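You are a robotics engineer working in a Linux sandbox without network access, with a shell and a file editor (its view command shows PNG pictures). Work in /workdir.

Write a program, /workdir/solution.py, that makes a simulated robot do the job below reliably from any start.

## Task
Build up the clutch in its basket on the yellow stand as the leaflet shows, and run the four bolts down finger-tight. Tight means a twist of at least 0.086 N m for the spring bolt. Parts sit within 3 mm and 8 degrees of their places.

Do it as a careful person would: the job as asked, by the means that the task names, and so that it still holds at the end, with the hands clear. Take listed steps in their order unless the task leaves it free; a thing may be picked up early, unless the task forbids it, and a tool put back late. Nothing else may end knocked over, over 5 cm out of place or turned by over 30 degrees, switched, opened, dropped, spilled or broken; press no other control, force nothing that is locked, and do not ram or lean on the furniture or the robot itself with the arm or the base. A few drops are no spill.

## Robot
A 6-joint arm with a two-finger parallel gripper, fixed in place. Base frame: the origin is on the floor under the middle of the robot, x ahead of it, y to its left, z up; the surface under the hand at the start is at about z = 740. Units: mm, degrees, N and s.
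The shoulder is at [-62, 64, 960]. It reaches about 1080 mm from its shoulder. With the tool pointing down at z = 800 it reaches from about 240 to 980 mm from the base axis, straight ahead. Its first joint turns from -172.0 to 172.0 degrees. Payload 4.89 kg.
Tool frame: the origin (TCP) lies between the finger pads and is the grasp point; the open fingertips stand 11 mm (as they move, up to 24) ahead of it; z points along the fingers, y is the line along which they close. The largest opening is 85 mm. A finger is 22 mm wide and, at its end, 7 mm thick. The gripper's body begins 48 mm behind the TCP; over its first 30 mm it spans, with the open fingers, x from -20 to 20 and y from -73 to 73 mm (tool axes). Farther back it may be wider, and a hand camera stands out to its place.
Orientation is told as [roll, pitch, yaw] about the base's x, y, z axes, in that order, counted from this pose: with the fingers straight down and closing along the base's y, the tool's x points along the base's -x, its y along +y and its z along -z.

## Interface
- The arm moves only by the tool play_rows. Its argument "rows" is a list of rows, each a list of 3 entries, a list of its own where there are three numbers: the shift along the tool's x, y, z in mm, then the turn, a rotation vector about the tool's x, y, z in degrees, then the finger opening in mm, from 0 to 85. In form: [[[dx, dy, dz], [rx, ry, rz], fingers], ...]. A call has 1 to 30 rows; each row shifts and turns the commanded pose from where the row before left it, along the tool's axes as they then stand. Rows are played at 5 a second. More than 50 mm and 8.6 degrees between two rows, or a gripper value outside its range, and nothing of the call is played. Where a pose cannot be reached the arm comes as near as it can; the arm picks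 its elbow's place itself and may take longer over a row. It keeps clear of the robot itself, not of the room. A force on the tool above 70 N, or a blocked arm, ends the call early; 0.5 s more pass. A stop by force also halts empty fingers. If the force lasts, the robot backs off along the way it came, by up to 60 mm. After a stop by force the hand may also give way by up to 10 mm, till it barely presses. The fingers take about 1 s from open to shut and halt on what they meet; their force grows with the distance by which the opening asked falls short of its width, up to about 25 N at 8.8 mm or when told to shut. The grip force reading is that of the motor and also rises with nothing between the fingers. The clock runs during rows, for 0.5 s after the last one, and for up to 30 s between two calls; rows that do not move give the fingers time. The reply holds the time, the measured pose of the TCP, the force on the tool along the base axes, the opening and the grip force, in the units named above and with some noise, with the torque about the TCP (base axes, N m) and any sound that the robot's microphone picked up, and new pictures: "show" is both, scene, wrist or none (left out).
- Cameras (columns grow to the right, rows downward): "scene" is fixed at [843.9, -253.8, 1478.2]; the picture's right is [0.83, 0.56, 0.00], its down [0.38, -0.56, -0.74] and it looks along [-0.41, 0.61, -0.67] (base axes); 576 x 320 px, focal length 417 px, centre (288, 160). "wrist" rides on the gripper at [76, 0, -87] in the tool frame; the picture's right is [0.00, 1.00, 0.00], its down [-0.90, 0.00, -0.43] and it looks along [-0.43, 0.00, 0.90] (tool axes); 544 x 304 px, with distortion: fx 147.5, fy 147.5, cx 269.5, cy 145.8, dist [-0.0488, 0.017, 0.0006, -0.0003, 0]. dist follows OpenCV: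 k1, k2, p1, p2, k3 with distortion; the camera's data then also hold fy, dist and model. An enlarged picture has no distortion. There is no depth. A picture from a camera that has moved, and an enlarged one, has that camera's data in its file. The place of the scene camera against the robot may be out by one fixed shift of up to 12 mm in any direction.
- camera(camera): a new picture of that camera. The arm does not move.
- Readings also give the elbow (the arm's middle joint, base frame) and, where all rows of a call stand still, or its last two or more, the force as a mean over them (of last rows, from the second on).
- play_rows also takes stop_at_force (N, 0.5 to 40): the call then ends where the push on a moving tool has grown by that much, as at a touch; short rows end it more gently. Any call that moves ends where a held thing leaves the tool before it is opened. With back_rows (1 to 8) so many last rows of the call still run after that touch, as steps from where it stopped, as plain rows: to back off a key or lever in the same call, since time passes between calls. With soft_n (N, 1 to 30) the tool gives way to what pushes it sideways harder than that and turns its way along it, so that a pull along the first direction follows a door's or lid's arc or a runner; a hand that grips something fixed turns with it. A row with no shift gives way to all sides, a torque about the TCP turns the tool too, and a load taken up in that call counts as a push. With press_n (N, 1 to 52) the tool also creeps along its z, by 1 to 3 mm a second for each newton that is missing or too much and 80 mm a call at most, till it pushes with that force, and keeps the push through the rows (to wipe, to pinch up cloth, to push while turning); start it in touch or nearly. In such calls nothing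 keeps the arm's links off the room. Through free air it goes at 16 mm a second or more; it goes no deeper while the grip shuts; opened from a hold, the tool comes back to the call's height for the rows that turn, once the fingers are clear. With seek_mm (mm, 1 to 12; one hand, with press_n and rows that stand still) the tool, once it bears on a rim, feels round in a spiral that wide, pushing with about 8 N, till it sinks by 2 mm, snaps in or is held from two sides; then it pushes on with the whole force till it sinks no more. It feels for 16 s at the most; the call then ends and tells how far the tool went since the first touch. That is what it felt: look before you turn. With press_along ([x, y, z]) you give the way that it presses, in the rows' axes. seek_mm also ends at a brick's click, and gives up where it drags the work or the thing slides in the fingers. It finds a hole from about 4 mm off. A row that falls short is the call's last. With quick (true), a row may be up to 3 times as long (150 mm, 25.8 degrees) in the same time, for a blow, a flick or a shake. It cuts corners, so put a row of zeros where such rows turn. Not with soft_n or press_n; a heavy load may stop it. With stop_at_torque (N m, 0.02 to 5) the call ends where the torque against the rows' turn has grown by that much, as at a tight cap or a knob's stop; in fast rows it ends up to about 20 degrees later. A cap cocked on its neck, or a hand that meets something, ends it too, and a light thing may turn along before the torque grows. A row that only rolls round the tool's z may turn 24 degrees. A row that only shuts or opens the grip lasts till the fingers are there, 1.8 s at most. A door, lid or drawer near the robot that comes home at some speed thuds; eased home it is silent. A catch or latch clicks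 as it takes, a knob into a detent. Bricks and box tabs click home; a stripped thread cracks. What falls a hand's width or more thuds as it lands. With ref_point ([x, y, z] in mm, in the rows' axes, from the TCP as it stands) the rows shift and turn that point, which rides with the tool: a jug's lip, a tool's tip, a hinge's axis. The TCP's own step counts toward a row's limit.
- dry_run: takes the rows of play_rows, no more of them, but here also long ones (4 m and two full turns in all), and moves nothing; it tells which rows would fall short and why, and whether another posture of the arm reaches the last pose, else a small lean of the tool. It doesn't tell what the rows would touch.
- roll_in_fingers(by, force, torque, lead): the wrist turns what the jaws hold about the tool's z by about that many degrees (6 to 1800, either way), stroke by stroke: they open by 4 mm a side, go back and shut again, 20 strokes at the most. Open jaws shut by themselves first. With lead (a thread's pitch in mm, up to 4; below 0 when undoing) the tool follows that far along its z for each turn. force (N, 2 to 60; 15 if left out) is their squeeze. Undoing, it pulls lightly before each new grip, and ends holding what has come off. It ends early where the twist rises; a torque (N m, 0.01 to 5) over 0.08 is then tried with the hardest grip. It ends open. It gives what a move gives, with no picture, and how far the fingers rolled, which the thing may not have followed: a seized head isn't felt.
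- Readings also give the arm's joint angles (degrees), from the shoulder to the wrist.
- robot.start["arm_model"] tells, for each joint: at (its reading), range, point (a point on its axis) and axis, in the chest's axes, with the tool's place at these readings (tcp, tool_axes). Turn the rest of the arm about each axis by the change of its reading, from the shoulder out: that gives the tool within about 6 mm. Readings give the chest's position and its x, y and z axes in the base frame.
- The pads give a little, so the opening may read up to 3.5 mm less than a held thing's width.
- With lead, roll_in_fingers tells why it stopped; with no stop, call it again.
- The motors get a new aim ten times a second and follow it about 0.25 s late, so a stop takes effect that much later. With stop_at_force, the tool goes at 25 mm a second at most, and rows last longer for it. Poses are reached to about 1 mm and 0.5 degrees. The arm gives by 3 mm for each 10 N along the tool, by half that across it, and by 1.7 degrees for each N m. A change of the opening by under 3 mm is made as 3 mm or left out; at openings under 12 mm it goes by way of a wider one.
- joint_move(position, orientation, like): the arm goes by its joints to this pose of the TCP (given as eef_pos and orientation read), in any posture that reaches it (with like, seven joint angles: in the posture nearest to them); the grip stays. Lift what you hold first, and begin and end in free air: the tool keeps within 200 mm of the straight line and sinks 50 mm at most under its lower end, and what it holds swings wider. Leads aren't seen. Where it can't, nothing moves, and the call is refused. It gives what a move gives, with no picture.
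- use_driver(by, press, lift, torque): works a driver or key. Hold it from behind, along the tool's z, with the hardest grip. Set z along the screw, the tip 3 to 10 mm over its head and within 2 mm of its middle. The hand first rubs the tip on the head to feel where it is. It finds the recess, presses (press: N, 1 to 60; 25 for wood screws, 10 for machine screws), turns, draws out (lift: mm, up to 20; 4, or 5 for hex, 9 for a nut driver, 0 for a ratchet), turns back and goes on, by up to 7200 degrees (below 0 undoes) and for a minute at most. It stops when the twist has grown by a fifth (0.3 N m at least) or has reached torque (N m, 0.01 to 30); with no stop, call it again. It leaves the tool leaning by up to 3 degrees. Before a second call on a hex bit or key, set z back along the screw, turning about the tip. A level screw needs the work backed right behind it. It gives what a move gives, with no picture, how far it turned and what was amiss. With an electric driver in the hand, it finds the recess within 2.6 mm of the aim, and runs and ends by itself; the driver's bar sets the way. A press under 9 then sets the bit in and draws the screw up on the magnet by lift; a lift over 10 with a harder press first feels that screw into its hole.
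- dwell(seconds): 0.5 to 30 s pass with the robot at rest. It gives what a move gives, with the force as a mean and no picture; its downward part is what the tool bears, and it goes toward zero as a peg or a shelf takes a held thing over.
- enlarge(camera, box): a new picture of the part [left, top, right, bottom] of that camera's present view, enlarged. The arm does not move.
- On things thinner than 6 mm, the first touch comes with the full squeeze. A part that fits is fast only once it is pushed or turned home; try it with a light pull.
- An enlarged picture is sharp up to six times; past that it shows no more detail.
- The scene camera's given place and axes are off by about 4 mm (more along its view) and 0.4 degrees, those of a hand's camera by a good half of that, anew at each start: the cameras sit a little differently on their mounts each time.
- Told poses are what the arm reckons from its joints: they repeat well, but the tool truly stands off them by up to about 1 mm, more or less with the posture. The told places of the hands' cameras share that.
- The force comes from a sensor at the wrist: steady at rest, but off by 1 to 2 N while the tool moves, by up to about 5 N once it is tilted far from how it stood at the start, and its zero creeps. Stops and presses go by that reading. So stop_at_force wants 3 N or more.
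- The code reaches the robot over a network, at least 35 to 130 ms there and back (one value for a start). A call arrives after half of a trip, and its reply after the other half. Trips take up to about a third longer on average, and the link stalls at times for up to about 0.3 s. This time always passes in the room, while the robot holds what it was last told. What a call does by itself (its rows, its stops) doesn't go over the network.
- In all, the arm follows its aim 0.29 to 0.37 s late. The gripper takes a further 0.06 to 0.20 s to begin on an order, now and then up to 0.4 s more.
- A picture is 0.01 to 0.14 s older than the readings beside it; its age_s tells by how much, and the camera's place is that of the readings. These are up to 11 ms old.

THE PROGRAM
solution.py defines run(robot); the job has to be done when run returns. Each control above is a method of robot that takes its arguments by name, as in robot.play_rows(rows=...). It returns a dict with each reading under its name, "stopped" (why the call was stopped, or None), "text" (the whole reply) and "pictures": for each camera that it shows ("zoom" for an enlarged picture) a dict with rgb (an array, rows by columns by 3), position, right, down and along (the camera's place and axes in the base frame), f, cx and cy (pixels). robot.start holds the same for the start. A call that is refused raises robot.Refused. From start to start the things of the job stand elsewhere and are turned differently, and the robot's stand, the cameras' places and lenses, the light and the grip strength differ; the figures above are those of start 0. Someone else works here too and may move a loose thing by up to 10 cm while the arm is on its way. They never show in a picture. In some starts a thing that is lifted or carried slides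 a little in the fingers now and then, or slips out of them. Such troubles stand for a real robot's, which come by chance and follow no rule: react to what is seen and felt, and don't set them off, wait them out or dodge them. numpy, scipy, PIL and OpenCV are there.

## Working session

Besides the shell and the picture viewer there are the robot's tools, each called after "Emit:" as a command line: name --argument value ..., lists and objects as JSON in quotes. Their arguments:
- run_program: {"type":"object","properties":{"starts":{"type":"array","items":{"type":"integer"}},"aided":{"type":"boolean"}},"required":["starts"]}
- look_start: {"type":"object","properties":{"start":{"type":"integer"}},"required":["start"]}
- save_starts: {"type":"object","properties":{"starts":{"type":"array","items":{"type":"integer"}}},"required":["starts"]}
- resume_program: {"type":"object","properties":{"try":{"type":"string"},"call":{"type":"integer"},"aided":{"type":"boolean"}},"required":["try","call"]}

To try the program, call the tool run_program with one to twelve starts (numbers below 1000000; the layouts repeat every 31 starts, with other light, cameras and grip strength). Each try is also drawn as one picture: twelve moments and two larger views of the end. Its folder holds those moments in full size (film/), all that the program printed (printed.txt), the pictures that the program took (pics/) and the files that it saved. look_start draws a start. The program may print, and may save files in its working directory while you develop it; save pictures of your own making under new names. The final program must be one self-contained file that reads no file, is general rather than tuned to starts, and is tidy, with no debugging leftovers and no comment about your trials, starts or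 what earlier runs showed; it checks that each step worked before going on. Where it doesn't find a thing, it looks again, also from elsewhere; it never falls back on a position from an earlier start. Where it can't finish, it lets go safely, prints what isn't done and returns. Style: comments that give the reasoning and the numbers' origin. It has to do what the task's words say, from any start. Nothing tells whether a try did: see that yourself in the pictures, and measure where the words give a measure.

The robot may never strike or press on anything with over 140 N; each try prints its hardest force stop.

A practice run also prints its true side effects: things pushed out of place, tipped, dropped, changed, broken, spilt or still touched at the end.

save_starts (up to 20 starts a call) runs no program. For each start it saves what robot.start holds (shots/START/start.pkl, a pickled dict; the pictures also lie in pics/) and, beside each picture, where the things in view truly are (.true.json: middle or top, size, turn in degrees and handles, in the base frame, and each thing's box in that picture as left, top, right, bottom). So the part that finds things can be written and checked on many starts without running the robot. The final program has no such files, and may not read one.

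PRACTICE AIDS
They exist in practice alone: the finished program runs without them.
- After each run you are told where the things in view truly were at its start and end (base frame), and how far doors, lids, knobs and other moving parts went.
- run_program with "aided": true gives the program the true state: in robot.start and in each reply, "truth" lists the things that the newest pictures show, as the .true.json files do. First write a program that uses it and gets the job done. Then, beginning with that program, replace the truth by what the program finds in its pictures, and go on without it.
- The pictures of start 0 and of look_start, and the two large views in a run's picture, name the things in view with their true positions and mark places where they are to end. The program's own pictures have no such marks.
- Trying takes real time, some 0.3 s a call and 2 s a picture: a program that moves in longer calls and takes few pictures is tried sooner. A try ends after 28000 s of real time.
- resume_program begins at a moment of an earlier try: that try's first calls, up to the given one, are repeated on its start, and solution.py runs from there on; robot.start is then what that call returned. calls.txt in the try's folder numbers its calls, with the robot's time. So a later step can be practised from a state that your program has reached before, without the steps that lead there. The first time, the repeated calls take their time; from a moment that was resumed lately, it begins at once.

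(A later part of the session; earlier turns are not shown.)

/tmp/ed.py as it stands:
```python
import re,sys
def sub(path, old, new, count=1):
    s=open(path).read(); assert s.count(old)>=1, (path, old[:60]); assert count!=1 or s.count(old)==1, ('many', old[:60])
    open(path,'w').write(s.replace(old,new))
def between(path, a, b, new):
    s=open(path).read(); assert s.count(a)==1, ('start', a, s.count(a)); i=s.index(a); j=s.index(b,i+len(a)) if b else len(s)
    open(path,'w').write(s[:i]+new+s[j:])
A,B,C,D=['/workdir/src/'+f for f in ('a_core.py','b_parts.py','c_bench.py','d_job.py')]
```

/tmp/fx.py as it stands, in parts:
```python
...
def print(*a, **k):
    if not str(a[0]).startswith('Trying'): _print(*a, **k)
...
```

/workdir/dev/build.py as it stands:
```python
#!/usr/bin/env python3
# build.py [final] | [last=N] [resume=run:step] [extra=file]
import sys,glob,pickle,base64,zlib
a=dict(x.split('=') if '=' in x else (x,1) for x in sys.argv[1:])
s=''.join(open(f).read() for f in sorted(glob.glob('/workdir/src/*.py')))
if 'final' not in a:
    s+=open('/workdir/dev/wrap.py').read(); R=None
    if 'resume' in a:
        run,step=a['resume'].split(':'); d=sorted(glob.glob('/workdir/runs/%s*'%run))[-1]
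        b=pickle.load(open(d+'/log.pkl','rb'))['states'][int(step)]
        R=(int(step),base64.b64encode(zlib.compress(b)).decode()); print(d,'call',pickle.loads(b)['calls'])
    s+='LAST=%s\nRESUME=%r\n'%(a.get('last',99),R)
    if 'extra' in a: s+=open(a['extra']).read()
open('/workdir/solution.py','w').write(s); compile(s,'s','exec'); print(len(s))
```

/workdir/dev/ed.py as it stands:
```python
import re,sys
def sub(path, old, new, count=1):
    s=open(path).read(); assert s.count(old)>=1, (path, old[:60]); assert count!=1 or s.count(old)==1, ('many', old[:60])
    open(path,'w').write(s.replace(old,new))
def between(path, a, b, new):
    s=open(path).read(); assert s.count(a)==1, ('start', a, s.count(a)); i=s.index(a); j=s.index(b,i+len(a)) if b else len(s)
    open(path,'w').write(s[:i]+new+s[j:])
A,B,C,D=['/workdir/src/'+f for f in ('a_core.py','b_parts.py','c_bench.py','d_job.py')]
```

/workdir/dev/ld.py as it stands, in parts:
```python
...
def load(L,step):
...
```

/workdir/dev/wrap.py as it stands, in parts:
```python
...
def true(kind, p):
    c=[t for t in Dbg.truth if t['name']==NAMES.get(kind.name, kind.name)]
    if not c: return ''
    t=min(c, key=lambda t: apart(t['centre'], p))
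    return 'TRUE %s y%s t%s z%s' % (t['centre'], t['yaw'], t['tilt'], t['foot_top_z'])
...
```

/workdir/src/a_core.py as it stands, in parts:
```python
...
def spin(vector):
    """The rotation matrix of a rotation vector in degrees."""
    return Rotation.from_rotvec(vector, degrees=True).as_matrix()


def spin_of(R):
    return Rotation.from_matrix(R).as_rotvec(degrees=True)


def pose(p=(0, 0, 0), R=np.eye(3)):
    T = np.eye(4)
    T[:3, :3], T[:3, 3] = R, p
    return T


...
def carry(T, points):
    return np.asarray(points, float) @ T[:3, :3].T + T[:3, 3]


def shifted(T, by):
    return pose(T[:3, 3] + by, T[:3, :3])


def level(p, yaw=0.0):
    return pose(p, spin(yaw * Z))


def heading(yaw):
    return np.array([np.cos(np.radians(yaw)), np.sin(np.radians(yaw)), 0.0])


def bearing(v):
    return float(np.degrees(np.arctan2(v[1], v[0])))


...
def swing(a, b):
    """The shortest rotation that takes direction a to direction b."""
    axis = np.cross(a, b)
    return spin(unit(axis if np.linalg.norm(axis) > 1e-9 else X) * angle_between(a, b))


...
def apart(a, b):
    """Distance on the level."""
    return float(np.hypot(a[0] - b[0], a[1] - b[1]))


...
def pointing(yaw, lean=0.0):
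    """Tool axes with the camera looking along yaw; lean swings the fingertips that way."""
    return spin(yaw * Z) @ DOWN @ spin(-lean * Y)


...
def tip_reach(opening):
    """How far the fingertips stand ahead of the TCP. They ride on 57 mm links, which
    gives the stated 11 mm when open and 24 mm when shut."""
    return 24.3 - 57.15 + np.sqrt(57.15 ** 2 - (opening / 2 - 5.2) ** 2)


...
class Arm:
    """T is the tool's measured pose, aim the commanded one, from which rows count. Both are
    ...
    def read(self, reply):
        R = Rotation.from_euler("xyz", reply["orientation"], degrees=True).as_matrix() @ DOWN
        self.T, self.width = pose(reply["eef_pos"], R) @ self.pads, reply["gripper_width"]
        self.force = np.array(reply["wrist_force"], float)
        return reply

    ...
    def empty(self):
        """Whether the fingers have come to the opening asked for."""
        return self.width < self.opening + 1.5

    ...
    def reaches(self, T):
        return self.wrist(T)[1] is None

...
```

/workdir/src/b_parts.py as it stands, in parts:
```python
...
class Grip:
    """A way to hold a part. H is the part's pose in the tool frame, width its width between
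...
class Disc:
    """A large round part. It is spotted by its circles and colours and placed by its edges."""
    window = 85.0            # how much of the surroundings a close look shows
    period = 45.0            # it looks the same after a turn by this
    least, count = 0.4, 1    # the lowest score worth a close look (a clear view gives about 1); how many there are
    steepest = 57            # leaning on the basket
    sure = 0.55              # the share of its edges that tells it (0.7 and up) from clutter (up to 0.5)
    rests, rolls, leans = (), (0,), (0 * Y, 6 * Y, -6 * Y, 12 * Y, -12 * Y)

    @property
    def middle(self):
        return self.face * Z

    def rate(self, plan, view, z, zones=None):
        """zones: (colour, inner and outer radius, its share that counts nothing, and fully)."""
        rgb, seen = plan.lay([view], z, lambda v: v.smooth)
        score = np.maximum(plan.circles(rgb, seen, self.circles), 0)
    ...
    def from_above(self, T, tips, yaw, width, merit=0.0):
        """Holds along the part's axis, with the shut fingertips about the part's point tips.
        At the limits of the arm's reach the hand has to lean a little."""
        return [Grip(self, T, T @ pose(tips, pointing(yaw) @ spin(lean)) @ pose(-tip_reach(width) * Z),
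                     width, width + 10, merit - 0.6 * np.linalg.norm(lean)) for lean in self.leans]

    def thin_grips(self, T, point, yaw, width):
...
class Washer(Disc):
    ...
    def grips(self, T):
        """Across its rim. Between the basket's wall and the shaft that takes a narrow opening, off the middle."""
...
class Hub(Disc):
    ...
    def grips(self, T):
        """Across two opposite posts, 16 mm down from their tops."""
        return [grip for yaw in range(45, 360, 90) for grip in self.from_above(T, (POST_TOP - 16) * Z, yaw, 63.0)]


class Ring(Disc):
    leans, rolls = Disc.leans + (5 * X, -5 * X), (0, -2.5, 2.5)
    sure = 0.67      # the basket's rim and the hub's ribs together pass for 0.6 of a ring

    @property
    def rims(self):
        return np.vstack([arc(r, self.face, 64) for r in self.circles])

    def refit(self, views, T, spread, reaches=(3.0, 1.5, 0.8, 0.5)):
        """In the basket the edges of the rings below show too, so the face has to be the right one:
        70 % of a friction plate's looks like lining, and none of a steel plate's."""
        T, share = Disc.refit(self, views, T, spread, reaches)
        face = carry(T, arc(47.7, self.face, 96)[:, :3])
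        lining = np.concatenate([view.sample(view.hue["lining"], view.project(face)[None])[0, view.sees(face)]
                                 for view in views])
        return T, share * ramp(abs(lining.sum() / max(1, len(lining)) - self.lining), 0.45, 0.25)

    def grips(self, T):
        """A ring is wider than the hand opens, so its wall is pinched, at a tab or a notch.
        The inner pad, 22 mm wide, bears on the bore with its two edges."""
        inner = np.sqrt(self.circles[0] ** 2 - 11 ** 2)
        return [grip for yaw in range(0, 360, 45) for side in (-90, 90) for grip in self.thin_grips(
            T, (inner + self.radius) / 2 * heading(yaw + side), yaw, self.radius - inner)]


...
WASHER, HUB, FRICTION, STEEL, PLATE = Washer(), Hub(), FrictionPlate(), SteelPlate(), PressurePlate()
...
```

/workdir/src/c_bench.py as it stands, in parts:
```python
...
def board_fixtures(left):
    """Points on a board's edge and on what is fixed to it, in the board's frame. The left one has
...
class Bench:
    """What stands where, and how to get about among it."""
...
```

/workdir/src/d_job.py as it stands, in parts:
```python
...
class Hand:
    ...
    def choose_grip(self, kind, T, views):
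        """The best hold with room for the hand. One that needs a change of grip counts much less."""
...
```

View /workdir/runs/031_start29/film.png

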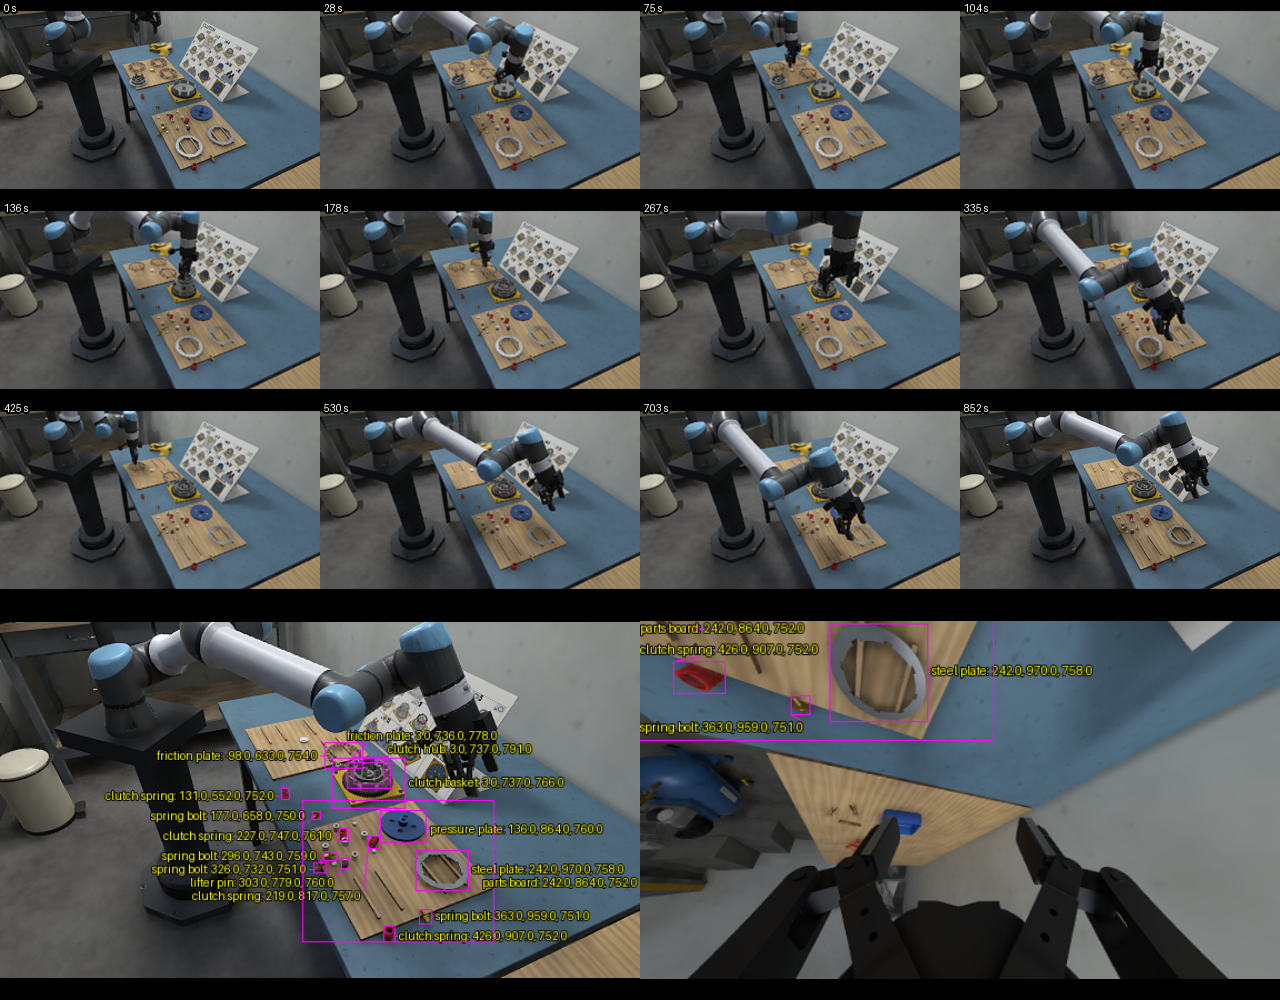

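```bash
cd /workdir; cp solution.py dev/final_v1.py; python3 dev/build.py; cat dev/cases.py; cat dev/ld.py | head -40
```

```text
115530
exec(open('/workdir/dev/ld.py').read())
_L={}
def case(run,step,call,n=3):
    if run not in _L: _L.clear(); _L[run]=logged(run)
    L=_L[run]; job=load(L,step); b=job.bench; vs=last_views(L,call,n)
    out=[]
    for v in vs:
        b.eyes.look=lambda *a,v=v: v
        out.append(b.look(None,None))
    return job,out
def clutch_cases(word='locate',kinds=('spring','bolt','lifter pin','thrust washer'),pre=('019','020','023')):
    for run in runs_of(*pre):
        c=np.array(nums([l for l in lines_of(run) if '] cal ' in l][0].split('cal')[1])[:2]); done=set()
        for step,call,l in events(run,word):
            name=l.split(' [')[0].split(' (')[0].split(' None')[0]; t=truth_of(l)
            if name in kinds and t and step not in done:
                near=np.array(nums(l.split('TRUE')[0])[:2]) if word=='locate' else t['c'][:2]
                if np.abs(t['c'][:2]-c).max()<100 and apart(near,t['c'])<22 and t['z'][0]>745:
                    done.add(step); yield run,step,call,name,near,t,apart(t['c'],c),l
import glob,pickle,os
exec(''.join(open(f).read() for f in sorted(glob.glob('/workdir/src/*.py'))))
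np.set_printoptions(suppress=True,precision=2,linewidth=160)
def rundir(run): return '/workdir/runs/'+run if os.path.isdir('/workdir/runs/'+run) else sorted(glob.glob('/workdir/runs/%s*'%run))[-1]
def show(T): return '%s yaw %.2f tilt %.2f'%(T[:3,3].round(2),yaw_of(T),tilt_of(T))
def draw(v,E,s=1,col=(0,255,0),im=None):
    if im is None: im=cv2.resize(v.rgb[:,:,::-1],None,fx=s,fy=s,interpolation=cv2.INTER_CUBIC)
    if len(E):
        for (u,w),ok in zip(v.project(E[:,:3]),v.sees(E[:,:3])):
            if abs(u)<5e3 and abs(w)<5e3: cv2.circle(im,(int((u+.5)*s),int((w+.5)*s)),1 if s>1 else 0,col if ok else (255,0,255),-1)
    return im
def grid(ims,cols,path='/tmp/a.png'):
    H=max(i.shape[0] for i in ims); W=max(i.shape[1] for i in ims); rows=(len(ims)+cols-1)//cols
    o=np.zeros((rows*H,cols*W,3),np.uint8)
    for k,i in enumerate(ims): o[k//cols*H:k//cols*H+i.shape[0],k%cols*W:k%cols*W+i.shape[1]]=i if i.ndim==3 else i[...,None]
    cv2.imwrite(path,o)
def label(im,t): cv2.putText(im,str(t),(3,14),0,0.5,(0,255,255),1); return im
def data(name):
    return pickle.load(open('/workdir/runs/%s/log.pkl'%name,'rb'))
def view_of(e,mount=np.zeros(6),white=np.ones(3)): return View(e["pic"],mount,white,e["hand"],e["opening"])
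SETS=['008_start%d'%s for s in (3,4,8,9,10,13)]
def truth_pose(t):
    return level([t['centre'][0],t['centre'][1],t['foot_top_z'][0]],t['yaw'])
def offline_cal(d):
    b=[t for t in d['known'] if t['name']=='clutch basket'][0]
    views=[view_of(e) for e in d['log'] if e['name'][:3]=='cal']; E=np.vstack([STAND_EDGES,SHAFT_EDGES])
    x=np.r_[np.zeros(6),b['centre'][:2],740,b['yaw']]
    for reach in (14,8,5,3,2,2):
        M=[]
        for v in views:
            v.mend(x[:6]); W=placed(level(x[6:9],x[9]),E); s=v.sees(W[:,:3]); t,n,f=find_edges(v,W[s],reach); M.append((v,E[s][f,:3],t[f],n[f]))
        def res(x):
            o=[x[:3]/3,x[3:6]/.3]
            for v,P,t,n in M: v.mend(x[:6]); o.append(((v.project(carry(level(x[6:9],x[9]),P))-t)*n).sum(1))
            return np.concatenate(o)
        r=least_squares(res,x,loss='cauchy',f_scale=max(.4,reach/6)); x=r.x
    v=views[0]; v.mend(x[:6]); B=level(x[6:9],x[9])
    white=np.median(v.sample(v.smooth,v.project(carry(B,arc(30,26)[:,:3]))[None])[0],0)
    return x[:6],B,white
def logged(run):
```

Emit:
save_starts --starts '[20,21,22,23,24,25,26,27,28,29,30]'

```text
shots/20: start.pkl, pics/000_scene.true.json, pics/000_wrist.true.json
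shots/21: start.pkl, pics/000_scene.true.json, pics/000_wrist.true.json
shots/22: start.pkl, pics/000_scene.true.json, pics/000_wrist.true.json
shots/23: start.pkl, pics/000_scene.true.json, pics/000_wrist.true.json
shots/24: start.pkl, pics/000_scene.true.json, pics/000_wrist.true.json
shots/25: start.pkl, pics/000_scene.true.json, pics/000_wrist.true.json
shots/26: start.pkl, pics/000_scene.true.json, pics/000_wrist.true.json
shots/27: start.pkl, pics/000_scene.true.json, pics/000_wrist.true.json
shots/28: start.pkl, pics/000_scene.true.json, pics/000_wrist.true.json
shots/29: start.pkl, pics/000_scene.true.json, pics/000_wrist.true.json
shots/30: start.pkl, pics/000_scene.true.json, pics/000_wrist.true.json
```

```bash
cd /workdir; ls shots | tr '\n' ' '; python3 - <<'E'
exec(open('dev/ld.py').read())
import json
for s in sorted(int(x) for x in os.listdir('shots') if x.isdigit()):
    st=pickle.load(open(f'shots/{s}/start.pkl','rb'))
    sh=np.add(st['chest position'],st['arm_model']['point'][0])
    T=json.load(open(glob.glob(f'shots/{s}/pics/*scene.true.json')[0]))
    things=T if isinstance(T,list) else T.get('things',T)
    if s==0: print(things[0])
    d=[(apart(t.get('centre',t.get('middle')),sh),t['name']) for t in things if t['name'] not in('leaflet','parts board')]
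    d.sort()
    print(s,sh.round(),[(round(a),n[-6:]) for a,n in d[-3:]],'near',[(round(a),n[-6:]) for a,n in d[:1]])
E
```

```text
0 1 10 11 12 13 14 15 16 17 18 19 2 20 21 22 23 24 25 26 27 28 29 3 30 4 5 6 7 8 9 {'name': 'clutch basket', 'centre': [420.0, 370.0, 766.0], 'size': [150.0, 150.0, 52.0], 'yaw': 0.0, 'tilt': 0, 'foot_top_z': [740.0, 792.0], 'box': [245, 142, 328, 204]}
0 [ 60.  -0. 960.] [(696, ' plate'), (746, ' plate'), (811, ' plate')] near [(249, ' plate')]
1 [ 60.   0. 960.] [(787, ' plate'), (867, ' plate'), (902, 'spring')] near [(349, ' plate')]
2 [ 60.  -0. 960.] [(751, ' plate'), (787, ' plate'), (867, ' plate')] near [(366, ' plate')]
3 [ 60.   0. 960.] [(917, ' plate'), (928, 'g bolt'), (969, 'spring')] near [(369, ' plate')]
4 [ 60.   0. 960.] [(679, ' plate'), (770, ' plate'), (879, 'spring')] near [(351, 'ch hub')]
5 [ 60.  -0. 960.] [(705, ' plate'), (775, ' plate'), (834, ' plate')] near [(265, ' plate')]
6 [ 60.   0. 960.] [(743, 'g bolt'), (746, ' plate'), (811, ' plate')] near [(266, ' plate')]
7 [ 60.  -0. 960.] [(827, ' plate'), (832, 'g bolt'), (1031, 'spring')] near [(319, 'ch hub')]
8 [ 60.  -0. 960.] [(843, ' plate'), (927, 'spring'), (935, ' plate')] near [(370, ' plate')]
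9 [ 60.   0. 960.] [(836, 'spring'), (891, 'g bolt'), (915, 'spring')] near [(245, ' plate')]
10 [ 60.   0. 960.] [(859, ' plate'), (860, 'spring'), (866, 'er pin')] near [(390, 'ch hub')]
11 [ 60.  -0. 960.] [(794, ' plate'), (874, ' plate'), (885, 'er pin')] near [(356, 'ch hub')]
12 [ 60.   0. 960.] [(858, ' plate'), (927, ' plate'), (942, 'spring')] near [(343, ' plate')]
13 [ 60.   0. 960.] [(843, ' plate'), (884, 'er pin'), (925, ' plate')] near [(369, ' plate')]
14 [ 60.   0. 960.] [(746, ' plate'), (811, ' plate'), (881, 'spring')] near [(267, ' plate')]
15 [ 60.   0. 960.] [(729, 'g bolt'), (797, ' plate'), (851, 'er pin')] near [(308, ' plate')]
16 [ 60.  -0. 960.] [(874, ' plate'), (926, 'er pin'), (949, ' plate')] near [(422, ' plate')]
17 [ 60.  -0. 960.] [(797, ' plate'), (844, ' plate'), (917, ' plate')] near [(369, ' plate')]
18 [ 60.   0. 960.] [(685, 'g bolt'), (731, ' plate'), (786, ' plate')] near [(260, 'ch hub')]
19 [ 60.  -0. 960.] [(797, ' plate'), (844, ' plate'), (917, ' plate')] near [(357, ' plate')]
20 [ 60.  -0. 960.] [(799, ' plate'), (876, ' plate'), (903, 'spring')] near [(339, ' plate')]
21 [ 60.  -0. 960.] [(851, ' plate'), (868, 'spring'), (923, ' plate')] near [(364, ' plate')]
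22 [ 60.   0. 960.] [(787, ' plate'), (792, 'spring'), (867, ' plate')] near [(368, ' plate')]
23 [ 60.   0. 960.] [(726, 'spring'), (752, 'g bolt'), (776, ' plate')] near [(483, 'spring')]
24 [ 60.  -0. 960.] [(783, ' plate'), (856, ' plate'), (938, 'spring')] near [(327, ' plate')]
25 [ 60.  -0. 960.] [(814, ' plate'), (816, ' plate'), (914, ' plate')] near [(454, 'ch hub')]
26 [ 60.   0. 960.] [(880, ' plate'), (923, 'spring'), (965, 'er pin')] near [(303, ' plate')]
27 [ 60.   0. 960.] [(746, 'g bolt'), (797, ' plate'), (813, 'er pin')] near [(316, ' plate')]
28 [ 60.   0. 960.] [(687, 'er pin'), (746, ' plate'), (811, ' plate')] near [(243, ' plate')]
29 [ 60.   0. 960.] [(978, 'spring'), (987, ' plate'), (1006, 'g bolt')] near [(427, ' plate')]
30 [ 60.   0. 960.] [(756, ' plate'), (789, ' plate'), (849, ' plate')] near [(548, 'ch hub')]
```

```bash
cd /workdir; cat > /tmp/reach.py <<'E'
exec(open('/workdir/dev/ld.py').read())
class R: start=pickle.load(open('/workdir/shots/29/start.pkl','rb'))
arm=Arm(R)
for lean in (0,5,8,12,18,24,30,40):
    out=[]
    for z in (780,812,850,880):
        r=800
        while arm.reaches(pose([60+r,0,z],pointing(0,lean))): r+=1
        out.append(r)
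    print(lean,out)
T=level([242,970,757],45)
for g in STEEL.grips(T):
    pass
for leans in ([6*Y,-6*Y,12*Y,-12*Y,5*X,-5*X],[18*Y,-18*Y],[24*Y,-24*Y],[8*X,-8*X],[10*X,-10*X],[a*Y+b*X for a in (-12,12) for b in (-5,5)]):
    Ring.leans=leans
    gs=[g for g in STEEL.grips(T) if arm.reaches(shifted(g.tool,32*Z))]
    print(np.array(leans[0]),len(gs),[(round(bearing(g.tool[:3,3]-T[:3,3])),round(g.merit,1)) for g in gs][:6])
E
python3 /tmp/reach.py; grep -h "grip yaw" runs/02[2-4]_*/log.txt | awk '{print $6,$7}' | sort | uniq -c | sort -k1nr | head -0; grep -h -B1 "grip yaw" runs/0[12]*/log.txt | grep -A1 "locate steel\|locate friction\|locate pressure\|locate hub" | grep "grip yaw" | sed 's/.*lean/lean/' | awk '{print $1,$2}' | sort | uniq -c
```

```text
0 [919, 916, 911, 905]
5 [940, 938, 933, 928]
8 [953, 950, 946, 941]
12 [969, 967, 963, 958]
18 [991, 990, 986, 983]
24 [1011, 1011, 1008, 1005]
30 [1029, 1029, 1028, 1025]
40 [1052, 1054, 1054, 1053]
[0. 6. 0.] 6 [(-51, np.float64(-11.2)), (-51, np.float64(-5.2)), (-51, np.float64(-6.2)), (-51, np.float64(-11.2)), (-51, np.float64(-5.2)), (-51, np.float64(-6.2))]
[ 0. 18.  0.] 18 [(-54, np.float64(-14.8)), (-54, np.float64(-8.8)), (-54, np.float64(-9.8)), (-171, np.float64(-14.8)), (-171, np.float64(-8.8)), (-171, np.float64(-9.8))]
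[ 0. 24.  0.] 24 [(-57, np.float64(-18.4)), (-57, np.float64(-12.4)), (-57, np.float64(-13.4)), (-12, np.float64(-18.4)), (-12, np.float64(-12.4)), (-12, np.float64(-13.4))]
[8. 0. 0.] 6 [(-90, np.float64(-8.8)), (-90, np.float64(-2.8)), (-90, np.float64(-3.8)), (-90, np.float64(-8.8)), (-90, np.float64(-2.8)), (-90, np.float64(-3.8))]
[10.  0.  0.] 12 [(-135, np.float64(-10.0)), (-135, np.float64(-4.0)), (-135, np.float64(-5.0)), (-90, np.float64(-10.0)), (-90, np.float64(-4.0)), (-90, np.float64(-5.0))]
[ -5. -12.  -0.] 18 [(-51, np.float64(-11.8)), (-51, np.float64(-5.8)), (-51, np.float64(-6.8)), (-129, np.float64(-11.8)), (-129, np.float64(-5.8)), (-129, np.float64(-6.8))]
    198 lean -0
      1 lean -1
      2 lean -10
      2 lean -12
      1 lean -13
      1 lean -15
      1 lean -2
      1 lean -24
      1 lean -25
      1 lean -27
      2 lean -3
      1 lean -31
      1 lean -4
      1 lean -43
      1 lean -5
      3 lean -6
      1 lean -7
      2 lean -8
      1 lean -9
      1 lean 0
      2 lean 1
      1 lean 18
      1 lean 2
      2 lean 27
      1 lean 3
      1 lean 30
      2 lean 31
      1 lean 32
      1 lean 33
      1 lean 35
      1 lean 4
      1 lean 5
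      2 lean 7
```

```bash
cd /workdir; python3 - <<'E'
exec(open('/workdir/dev/ed.py').read())
sub(B,'''    rests, rolls, leans = (), (0,), (0 * Y, 6 * Y, -6 * Y, 12 * Y, -12 * Y)
''','''    rests, rolls, leans = (), (0,), [by * Y for by in (0, 6, -6, 12, -12)]
    sink = 0.0               # how much deeper the fingertips go for each degree of lean along the pads
''')
sub(B,'''        return [Grip(self, T, T @ pose(tips, pointing(yaw) @ spin(lean)) @ pose(-tip_reach(width) * Z),
                     width, width + 10, merit - 0.6 * np.linalg.norm(lean)) for lean in self.leans]
''','''        return [Grip(self, T, T @ pose(tips - self.sink * abs(lean[1]) * Z, pointing(yaw) @ spin(lean))
                     @ pose(-tip_reach(width) * Z), width, width + 10, merit - 0.6 * np.linalg.norm(lean))
                for lean in self.leans]
''')
sub(B,'''    leans, rolls = Disc.leans + (5 * X, -5 * X), (0, -2.5, 2.5)
''','''    # Each degree adds 4 mm of reach. Past 18, a finger's low corner meets the board before its high one holds.
    leans, sink = [x * X + y * Y for x in (0, 5, -5) for y in (0, 6, -6, 12, -12, 18, -18)], 0.1
    rolls = (0, -2.5, 2.5)
''')
E
cat > /tmp/reach2.py <<'E'
exec(open('/workdir/dev/ld.py').read())
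class R: start=pickle.load(open('/workdir/shots/29/start.pkl','rb'))
arm=Arm(R); b=Bench(arm,None); b.stand=level([3,737,740],45); b.frame=b.stand
b.boards=[level([-129,489,740],46),level([242,864,740],45)]
b.fixed=np.vstack([carry(B,board_fixtures(i==0)) for i,B in enumerate(b.boards)])
h=Hand(b); b.neighbours=lambda *a: np.empty((0,3))
import time
for d in (0,8,16,24,32):
  for yaw in (45,55,67):
    T=level(np.array([242,970,757])+d*heading(79),yaw); t=time.time()
    try:
        g=h.choose_grip(STEEL,T,[]); print(d,yaw,round(bearing(g.tool[:3,3]-T[:3,3])),spin_of(swing(-Z,g.tool[:3,2])) @ g.tool[:3,:3],round(g.merit,1),g.beyond,round(time.time()-t,1))
    except Trouble as e: print(d,yaw,e)
E
python3 /tmp/reach2.py; awk 'length>120' src/*.py
```

```text
0 45 -132 [ 5. -6. -0.] -2.7 0.0 0.1
0 55 -122 [ 5. -6. -0.] -2.7 0.0 0.1
0 67 there is no room to grip the steel plate
8 45 -129 [  5. -12.   0.] -5.8 0.0 0.1
8 55 -119 [  5. -12.  -0.] -5.8 0.0 0.1
8 67 there is no room to grip the steel plate
16 45 -129 [  5. -12.   0.] -5.8 0.0 0.1
16 55 -116 [  5. -18.  -0.] -10.2 0.0 0.1
16 67 there is no room to grip the steel plate
24 45 -126 [  5. -18.   0.] -15.2 2.5 0.1
24 55 -116 [  5. -18.  -0.] -10.2 0.0 0.1
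24 67 -77 [ -5. -18.   0.] -15.2 2.5 0.2
32 45 -54 [ -5. -18.  -0.] -10.2 0.0 0.1
32 55 there is no room to grip the steel plate
32 67 there is no room to grip the steel plate
```

```bash
cd /workdir; python3 dev/build.py
```

```text
115852
```

Emit:
run_program --starts '[29,22,28,60,65]' --aided true

```text
start 29: the program ran to its end; ended at 2128 s after 788 calls; force stops 1, the hardest at 70 N; side effects: none; picture: runs/033_start29/film.png
truly, at the start (base frame, mm): clutch basket middle [3.0, 737.0, 766.0], turned -50.0 degrees; thrust washer middle [-129.0, 489.0, 758.0], turned 46.0 degrees; clutch hub middle [12.0, 467.0, 772.0], turned -83.0 degrees; friction plate middle [-128.0, 383.0, 758.0], turned 46.0 degrees; steel plate middle [348.0, 864.0, 758.0], turned 45.0 degrees; friction plate middle [-235.0, 488.0, 758.0], turned 46.0 degrees; steel plate middle [242.0, 970.0, 758.0], turned 45.0 degrees; friction plate middle [-130.0, 595.0, 758.0], turned 46.0 degrees; pressure plate middle [136.0, 864.0, 760.0], turned 45.0 degrees; lifter pin middle [266.0, 837.0, 760.0], turned -155.0 degrees; clutch spring middle [219.0, 817.0, 757.0], turned 86.0 degrees; clutch spring middle [227.0, 747.0, 761.0], turned -42.0 degrees; clutch spring middle [131.0, 552.0, 752.0], turned 128.0 degrees; clutch spring middle [426.0, 907.0, 752.0], turned -89.0 degrees; spring bolt middle [363.0, 959.0, 751.0], turned -16.0 degrees; spring bolt middle [296.0, 743.0, 759.0], turned -2.0 degrees
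truly, at the end (base frame, mm): clutch basket middle [3.0, 737.0, 766.0], turned -50.0 degrees; friction plate middle [3.0, 737.0, 783.0], turned 41.0 degrees; pressure plate middle [3.0, 737.0, 796.0], turned 41.0 degrees; lifter pin middle [2.0, 737.0, 806.0], turned -170.0 degrees; clutch spring middle [0.0, 711.0, 805.0], turned -86.0 degrees; clutch spring middle [4.0, 762.0, 805.0], turned -16.0 degrees; clutch spring middle [-23.0, 739.0, 805.0], turned -89.0 degrees; clutch spring middle [28.0, 734.0, 805.0], turned -132.0 degrees; spring bolt middle [1.0, 711.0, 816.0], turned -99.0 degrees; spring bolt middle [-23.0, 739.0, 816.0], turned -19.0 degrees; spring bolt middle [29.0, 735.0, 816.0], turned -140.0 degrees; spring bolt middle [5.0, 763.0, 816.0], turned -116.0 degrees; leaflet middle [-198.0, 846.0, 873.0], turned 49.0 degrees; parts board middle [242.0, 864.0, 752.0], turned 45.0 degrees; parts board middle [-129.0, 489.0, 750.0], turned 46.0 degrees
Trying again: the part slipped out of the fingers.
Trying again: the spring has moved.
Trying again: the part slipped out of the fingers.
Trying again: the part slipped out of the fingers.

start 22: the program ran to its end; ended at 2264 s after 811 calls; force stops 1, the hardest at 70 N; side effects: none; picture: runs/033_start22/film.png
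truly, at the start (base frame, mm): clutch basket middle [418.0, 483.0, 766.0], turned -4.0 degrees; thrust washer middle [164.0, 441.0, 758.0], turned -1.0 degrees; clutch hub middle [314.0, 294.0, 772.0], turned -113.0 degrees; friction plate middle [89.0, 367.0, 758.0], turned -1.0 degrees; steel plate middle [757.0, 365.0, 758.0], turned 0.0 degrees; friction plate middle [90.0, 517.0, 758.0], turned -1.0 degrees; steel plate middle [757.0, 515.0, 758.0], turned 0.0 degrees; friction plate middle [240.0, 515.0, 758.0], turned -1.0 degrees; pressure plate middle [607.0, 515.0, 760.0], turned 0.0 degrees; clutch spring middle [681.0, 492.0, 761.0], turned 98.0 degrees; clutch spring middle [539.0, 291.0, 761.0], turned 79.0 degrees; clutch spring middle [428.0, 282.0, 752.0], turned 10.0 degrees; clutch spring middle [689.0, 266.0, 748.0], turned -167.0 degrees; spring bolt middle [661.0, 392.0, 759.0], turned -98.0 degrees; spring bolt middle [607.0, 413.0, 764.0], turned 0.0 degrees; spring bolt middle [480.0, 318.0, 750.0], turned -169.0 degrees
truly, at the end (base frame, mm): clutch basket middle [418.0, 483.0, 766.0], turned -4.0 degrees; friction plate middle [417.0, 483.0, 783.0], turned -3.0 degrees; pressure plate middle [418.0, 482.0, 796.0], turned -3.0 degrees; lifter pin middle [418.0, 483.0, 806.0], turned 148.0 degrees; clutch spring middle [434.0, 464.0, 805.0], turned 49.0 degrees; clutch spring middle [398.0, 466.0, 805.0], turned 76.0 degrees; clutch spring middle [437.0, 500.0, 805.0], turned 42.0 degrees; clutch spring middle [401.0, 503.0, 805.0], turned -137.0 degrees; spring bolt middle [398.0, 466.0, 816.0], turned 166.0 degrees; spring bolt middle [437.0, 500.0, 816.0], turned 12.0 degrees; spring bolt middle [435.0, 463.0, 816.0], turned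 115.0 degrees; spring bolt middle [400.0, 502.0, 816.0], turned -120.0 degrees; leaflet middle [398.0, 777.0, 873.0], turned -15.0 degrees; parts board middle [164.0, 441.0, 750.0], turned -1.0 degrees; parts board middle [682.0, 440.0, 752.0], turned 0.0 degrees
Trying again: the part slipped out of the fingers.
Trying again: the part slipped out of the fingers.
Trying again: the part slipped out of the fingers.
Trying again: the part slipped out of the fingers.

start 28: the program ran to its end; ended at 1833 s after 598 calls; force stops 0; side effects: none; picture: runs/033_start28/film.png
truly, at the start (base frame, mm): clutch basket middle [422.0, 400.0, 766.0], turned 10.0 degrees; thrust washer middle [156.0, 315.0, 758.0], turned -1.0 degrees; clutch hub middle [229.0, 239.0, 772.0], turned -1.0 degrees; friction plate middle [79.0, 242.0, 758.0], turned -1.0 degrees; steel plate middle [757.0, 265.0, 758.0], turned 0.0 degrees; friction plate middle [82.0, 392.0, 758.0], turned -1.0 degrees; steel plate middle [757.0, 415.0, 758.0], turned 0.0 degrees; friction plate middle [232.0, 389.0, 758.0], turned -1.0 degrees; pressure plate middle [607.0, 415.0, 760.0], turned 0.0 degrees; lifter pin middle [672.0, 312.0, 760.0], turned -165.0 degrees; clutch spring middle [626.0, 244.0, 761.0], turned 108.0 degrees; clutch spring middle [458.0, 277.0, 752.0], turned 85.0 degrees; clutch spring middle [402.0, 230.0, 752.0], turned 131.0 degrees; clutch spring middle [655.0, 217.0, 761.0], turned 0.0 degrees; spring bolt middle [638.0, 269.0, 757.0], turned 31.0 degrees; spring bolt middle [607.0, 313.0, 764.0], turned 0.0 degrees
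truly, at the end (base frame, mm): clutch basket middle [422.0, 400.0, 766.0], turned 10.0 degrees; friction plate middle [422.0, 400.0, 783.0], turned 10.0 degrees; friction plate middle [422.0, 400.0, 778.0], turned -80.0 degrees; pressure plate middle [422.0, 400.0, 796.0], turned 10.0 degrees; lifter pin middle [422.0, 400.0, 806.0], turned -170.0 degrees; clutch spring middle [443.0, 386.0, 805.0], turned 24.0 degrees; clutch spring middle [401.0, 415.0, 805.0], turned 31.0 degrees; clutch spring middle [436.0, 421.0, 805.0], turned -171.0 degrees; clutch spring middle [407.0, 379.0, 805.0], turned 58.0 degrees; spring bolt middle [436.0, 422.0, 816.0], turned 22.0 degrees; spring bolt middle [407.0, 379.0, 816.0], turned 64.0 degrees; spring bolt middle [443.0, 386.0, 816.0], turned -49.0 degrees; spring bolt middle [400.0, 415.0, 816.0], turned 72.0 degrees; leaflet middle [429.0, 649.0, 873.0], turned -6.0 degrees; parts board middle [682.0, 340.0, 752.0], turned 0.0 degrees; parts board middle [156.0, 315.0, 750.0], turned -1.0 degrees
Trying again: the bolt has moved.

start 60: the program ran to its end; ended at 1966 s after 657 calls; force stops 0; side effects: none; picture: runs/033_start60/film.png
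truly, at the start (base frame, mm): clutch basket middle [3.0, 737.0, 766.0], turned -50.0 degrees; thrust washer middle [-129.0, 489.0, 758.0], turned 46.0 degrees; clutch hub middle [12.0, 467.0, 772.0], turned -83.0 degrees; friction plate middle [-128.0, 383.0, 758.0], turned 46.0 degrees; steel plate middle [348.0, 864.0, 758.0], turned 45.0 degrees; friction plate middle [-235.0, 488.0, 758.0], turned 46.0 degrees; steel plate middle [242.0, 970.0, 758.0], turned 45.0 degrees; friction plate middle [-130.0, 595.0, 758.0], turned 46.0 degrees; pressure plate middle [136.0, 864.0, 760.0], turned 45.0 degrees; lifter pin middle [266.0, 837.0, 760.0], turned -155.0 degrees; clutch spring middle [219.0, 817.0, 757.0], turned 86.0 degrees; clutch spring middle [227.0, 747.0, 761.0], turned -42.0 degrees; clutch spring middle [131.0, 552.0, 752.0], turned 128.0 degrees; clutch spring middle [426.0, 907.0, 752.0], turned -89.0 degrees; spring bolt middle [363.0, 959.0, 751.0], turned -16.0 degrees; spring bolt middle [296.0, 743.0, 759.0], turned -2.0 degrees
truly, at the end (base frame, mm): clutch basket middle [3.0, 737.0, 766.0], turned -50.0 degrees; friction plate middle [4.0, 737.0, 783.0], turned 40.0 degrees; friction plate middle [3.0, 737.0, 778.0], turned 40.0 degrees; pressure plate middle [4.0, 737.0, 796.0], turned 40.0 degrees; lifter pin middle [4.0, 737.0, 806.0], turned -175.0 degrees; clutch spring middle [6.0, 762.0, 805.0], turned -49.0 degrees; clutch spring middle [29.0, 735.0, 805.0], turned -94.0 degrees; clutch spring middle [2.0, 711.0, 805.0], turned 129.0 degrees; clutch spring middle [-21.0, 739.0, 805.0], turned 43.0 degrees; spring bolt middle [2.0, 711.0, 816.0], turned -30.0 degrees; spring bolt middle [6.0, 763.0, 816.0], turned -130.0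 degrees; spring bolt middle [30.0, 735.0, 816.0], turned -69.0 degrees; spring bolt middle [-22.0, 739.0, 816.0], turned -80.0 degrees; leaflet middle [-198.0, 846.0, 873.0], turned 49.0 degrees; parts board middle [242.0, 864.0, 752.0], turned 45.0 degrees; parts board middle [-129.0, 489.0, 750.0], turned 46.0 degrees

start 65: the program ran to its end; ended at 2000 s after 662 calls; force stops 0; side effects: none; picture: runs/033_start65/film.png
truly, at the start (base frame, mm): clutch basket middle [23.0, 633.0, 766.0], turned 42.0 degrees; thrust washer middle [-129.0, 423.0, 758.0], turned 45.0 degrees; clutch hub middle [30.0, 405.0, 772.0], turned -14.0 degrees; friction plate middle [-129.0, 317.0, 758.0], turned 45.0 degrees; steel plate middle [348.0, 793.0, 758.0], turned 45.0 degrees; friction plate middle [-235.0, 423.0, 758.0], turned 45.0 degrees; steel plate middle [242.0, 899.0, 758.0], turned 45.0 degrees; friction plate middle [-129.0, 529.0, 758.0], turned 45.0 degrees; pressure plate middle [136.0, 793.0, 760.0], turned 45.0 degrees; clutch spring middle [170.0, 963.0, 748.0], turned 41.0 degrees; clutch spring middle [115.0, 532.0, 752.0], turned 91.0 degrees; clutch spring middle [171.0, 561.0, 752.0], turned -66.0 degrees; clutch spring middle [324.0, 700.0, 761.0], turned 0.0 degrees; spring bolt middle [284.0, 734.0, 759.0], turned -47.0 degrees; spring bolt middle [383.0, 870.0, 750.0], turned -62.0 degrees; spring bolt middle [388.0, 724.0, 751.0], turned -47.0 degrees
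truly, at the end (base frame, mm): clutch basket middle [23.0, 633.0, 766.0], turned 42.0 degrees; friction plate middle [23.0, 634.0, 783.0], turned -48.0 degrees; pressure plate middle [24.0, 634.0, 796.0], turned 42.0 degrees; lifter pin middle [24.0, 633.0, 806.0], turned 31.0 degrees; clutch spring middle [23.0, 607.0, 805.0], turned 46.0 degrees; clutch spring middle [49.0, 632.0, 805.0], turned 0.0 degrees; clutch spring middle [-2.0, 635.0, 805.0], turned -130.0 degrees; clutch spring middle [24.0, 659.0, 805.0], turned 40.0 degrees; spring bolt middle [25.0, 660.0, 816.0], turned -67.0 degrees; spring bolt middle [49.0, 632.0, 816.0], turned -91.0 degrees; spring bolt middle [22.0, 608.0, 816.0], turned 21.0 degrees; spring bolt middle [-3.0, 635.0, 816.0], turned 154.0 degrees; leaflet middle [-175.0, 785.0, 873.0], turned 49.0 degrees; parts board middle [-129.0, 423.0, 750.0], turned 45.0 degrees; parts board middle [242.0, 793.0, 752.0], turned 45.0 degrees
Trying again: the fingers met something on their way to the bolt.
```

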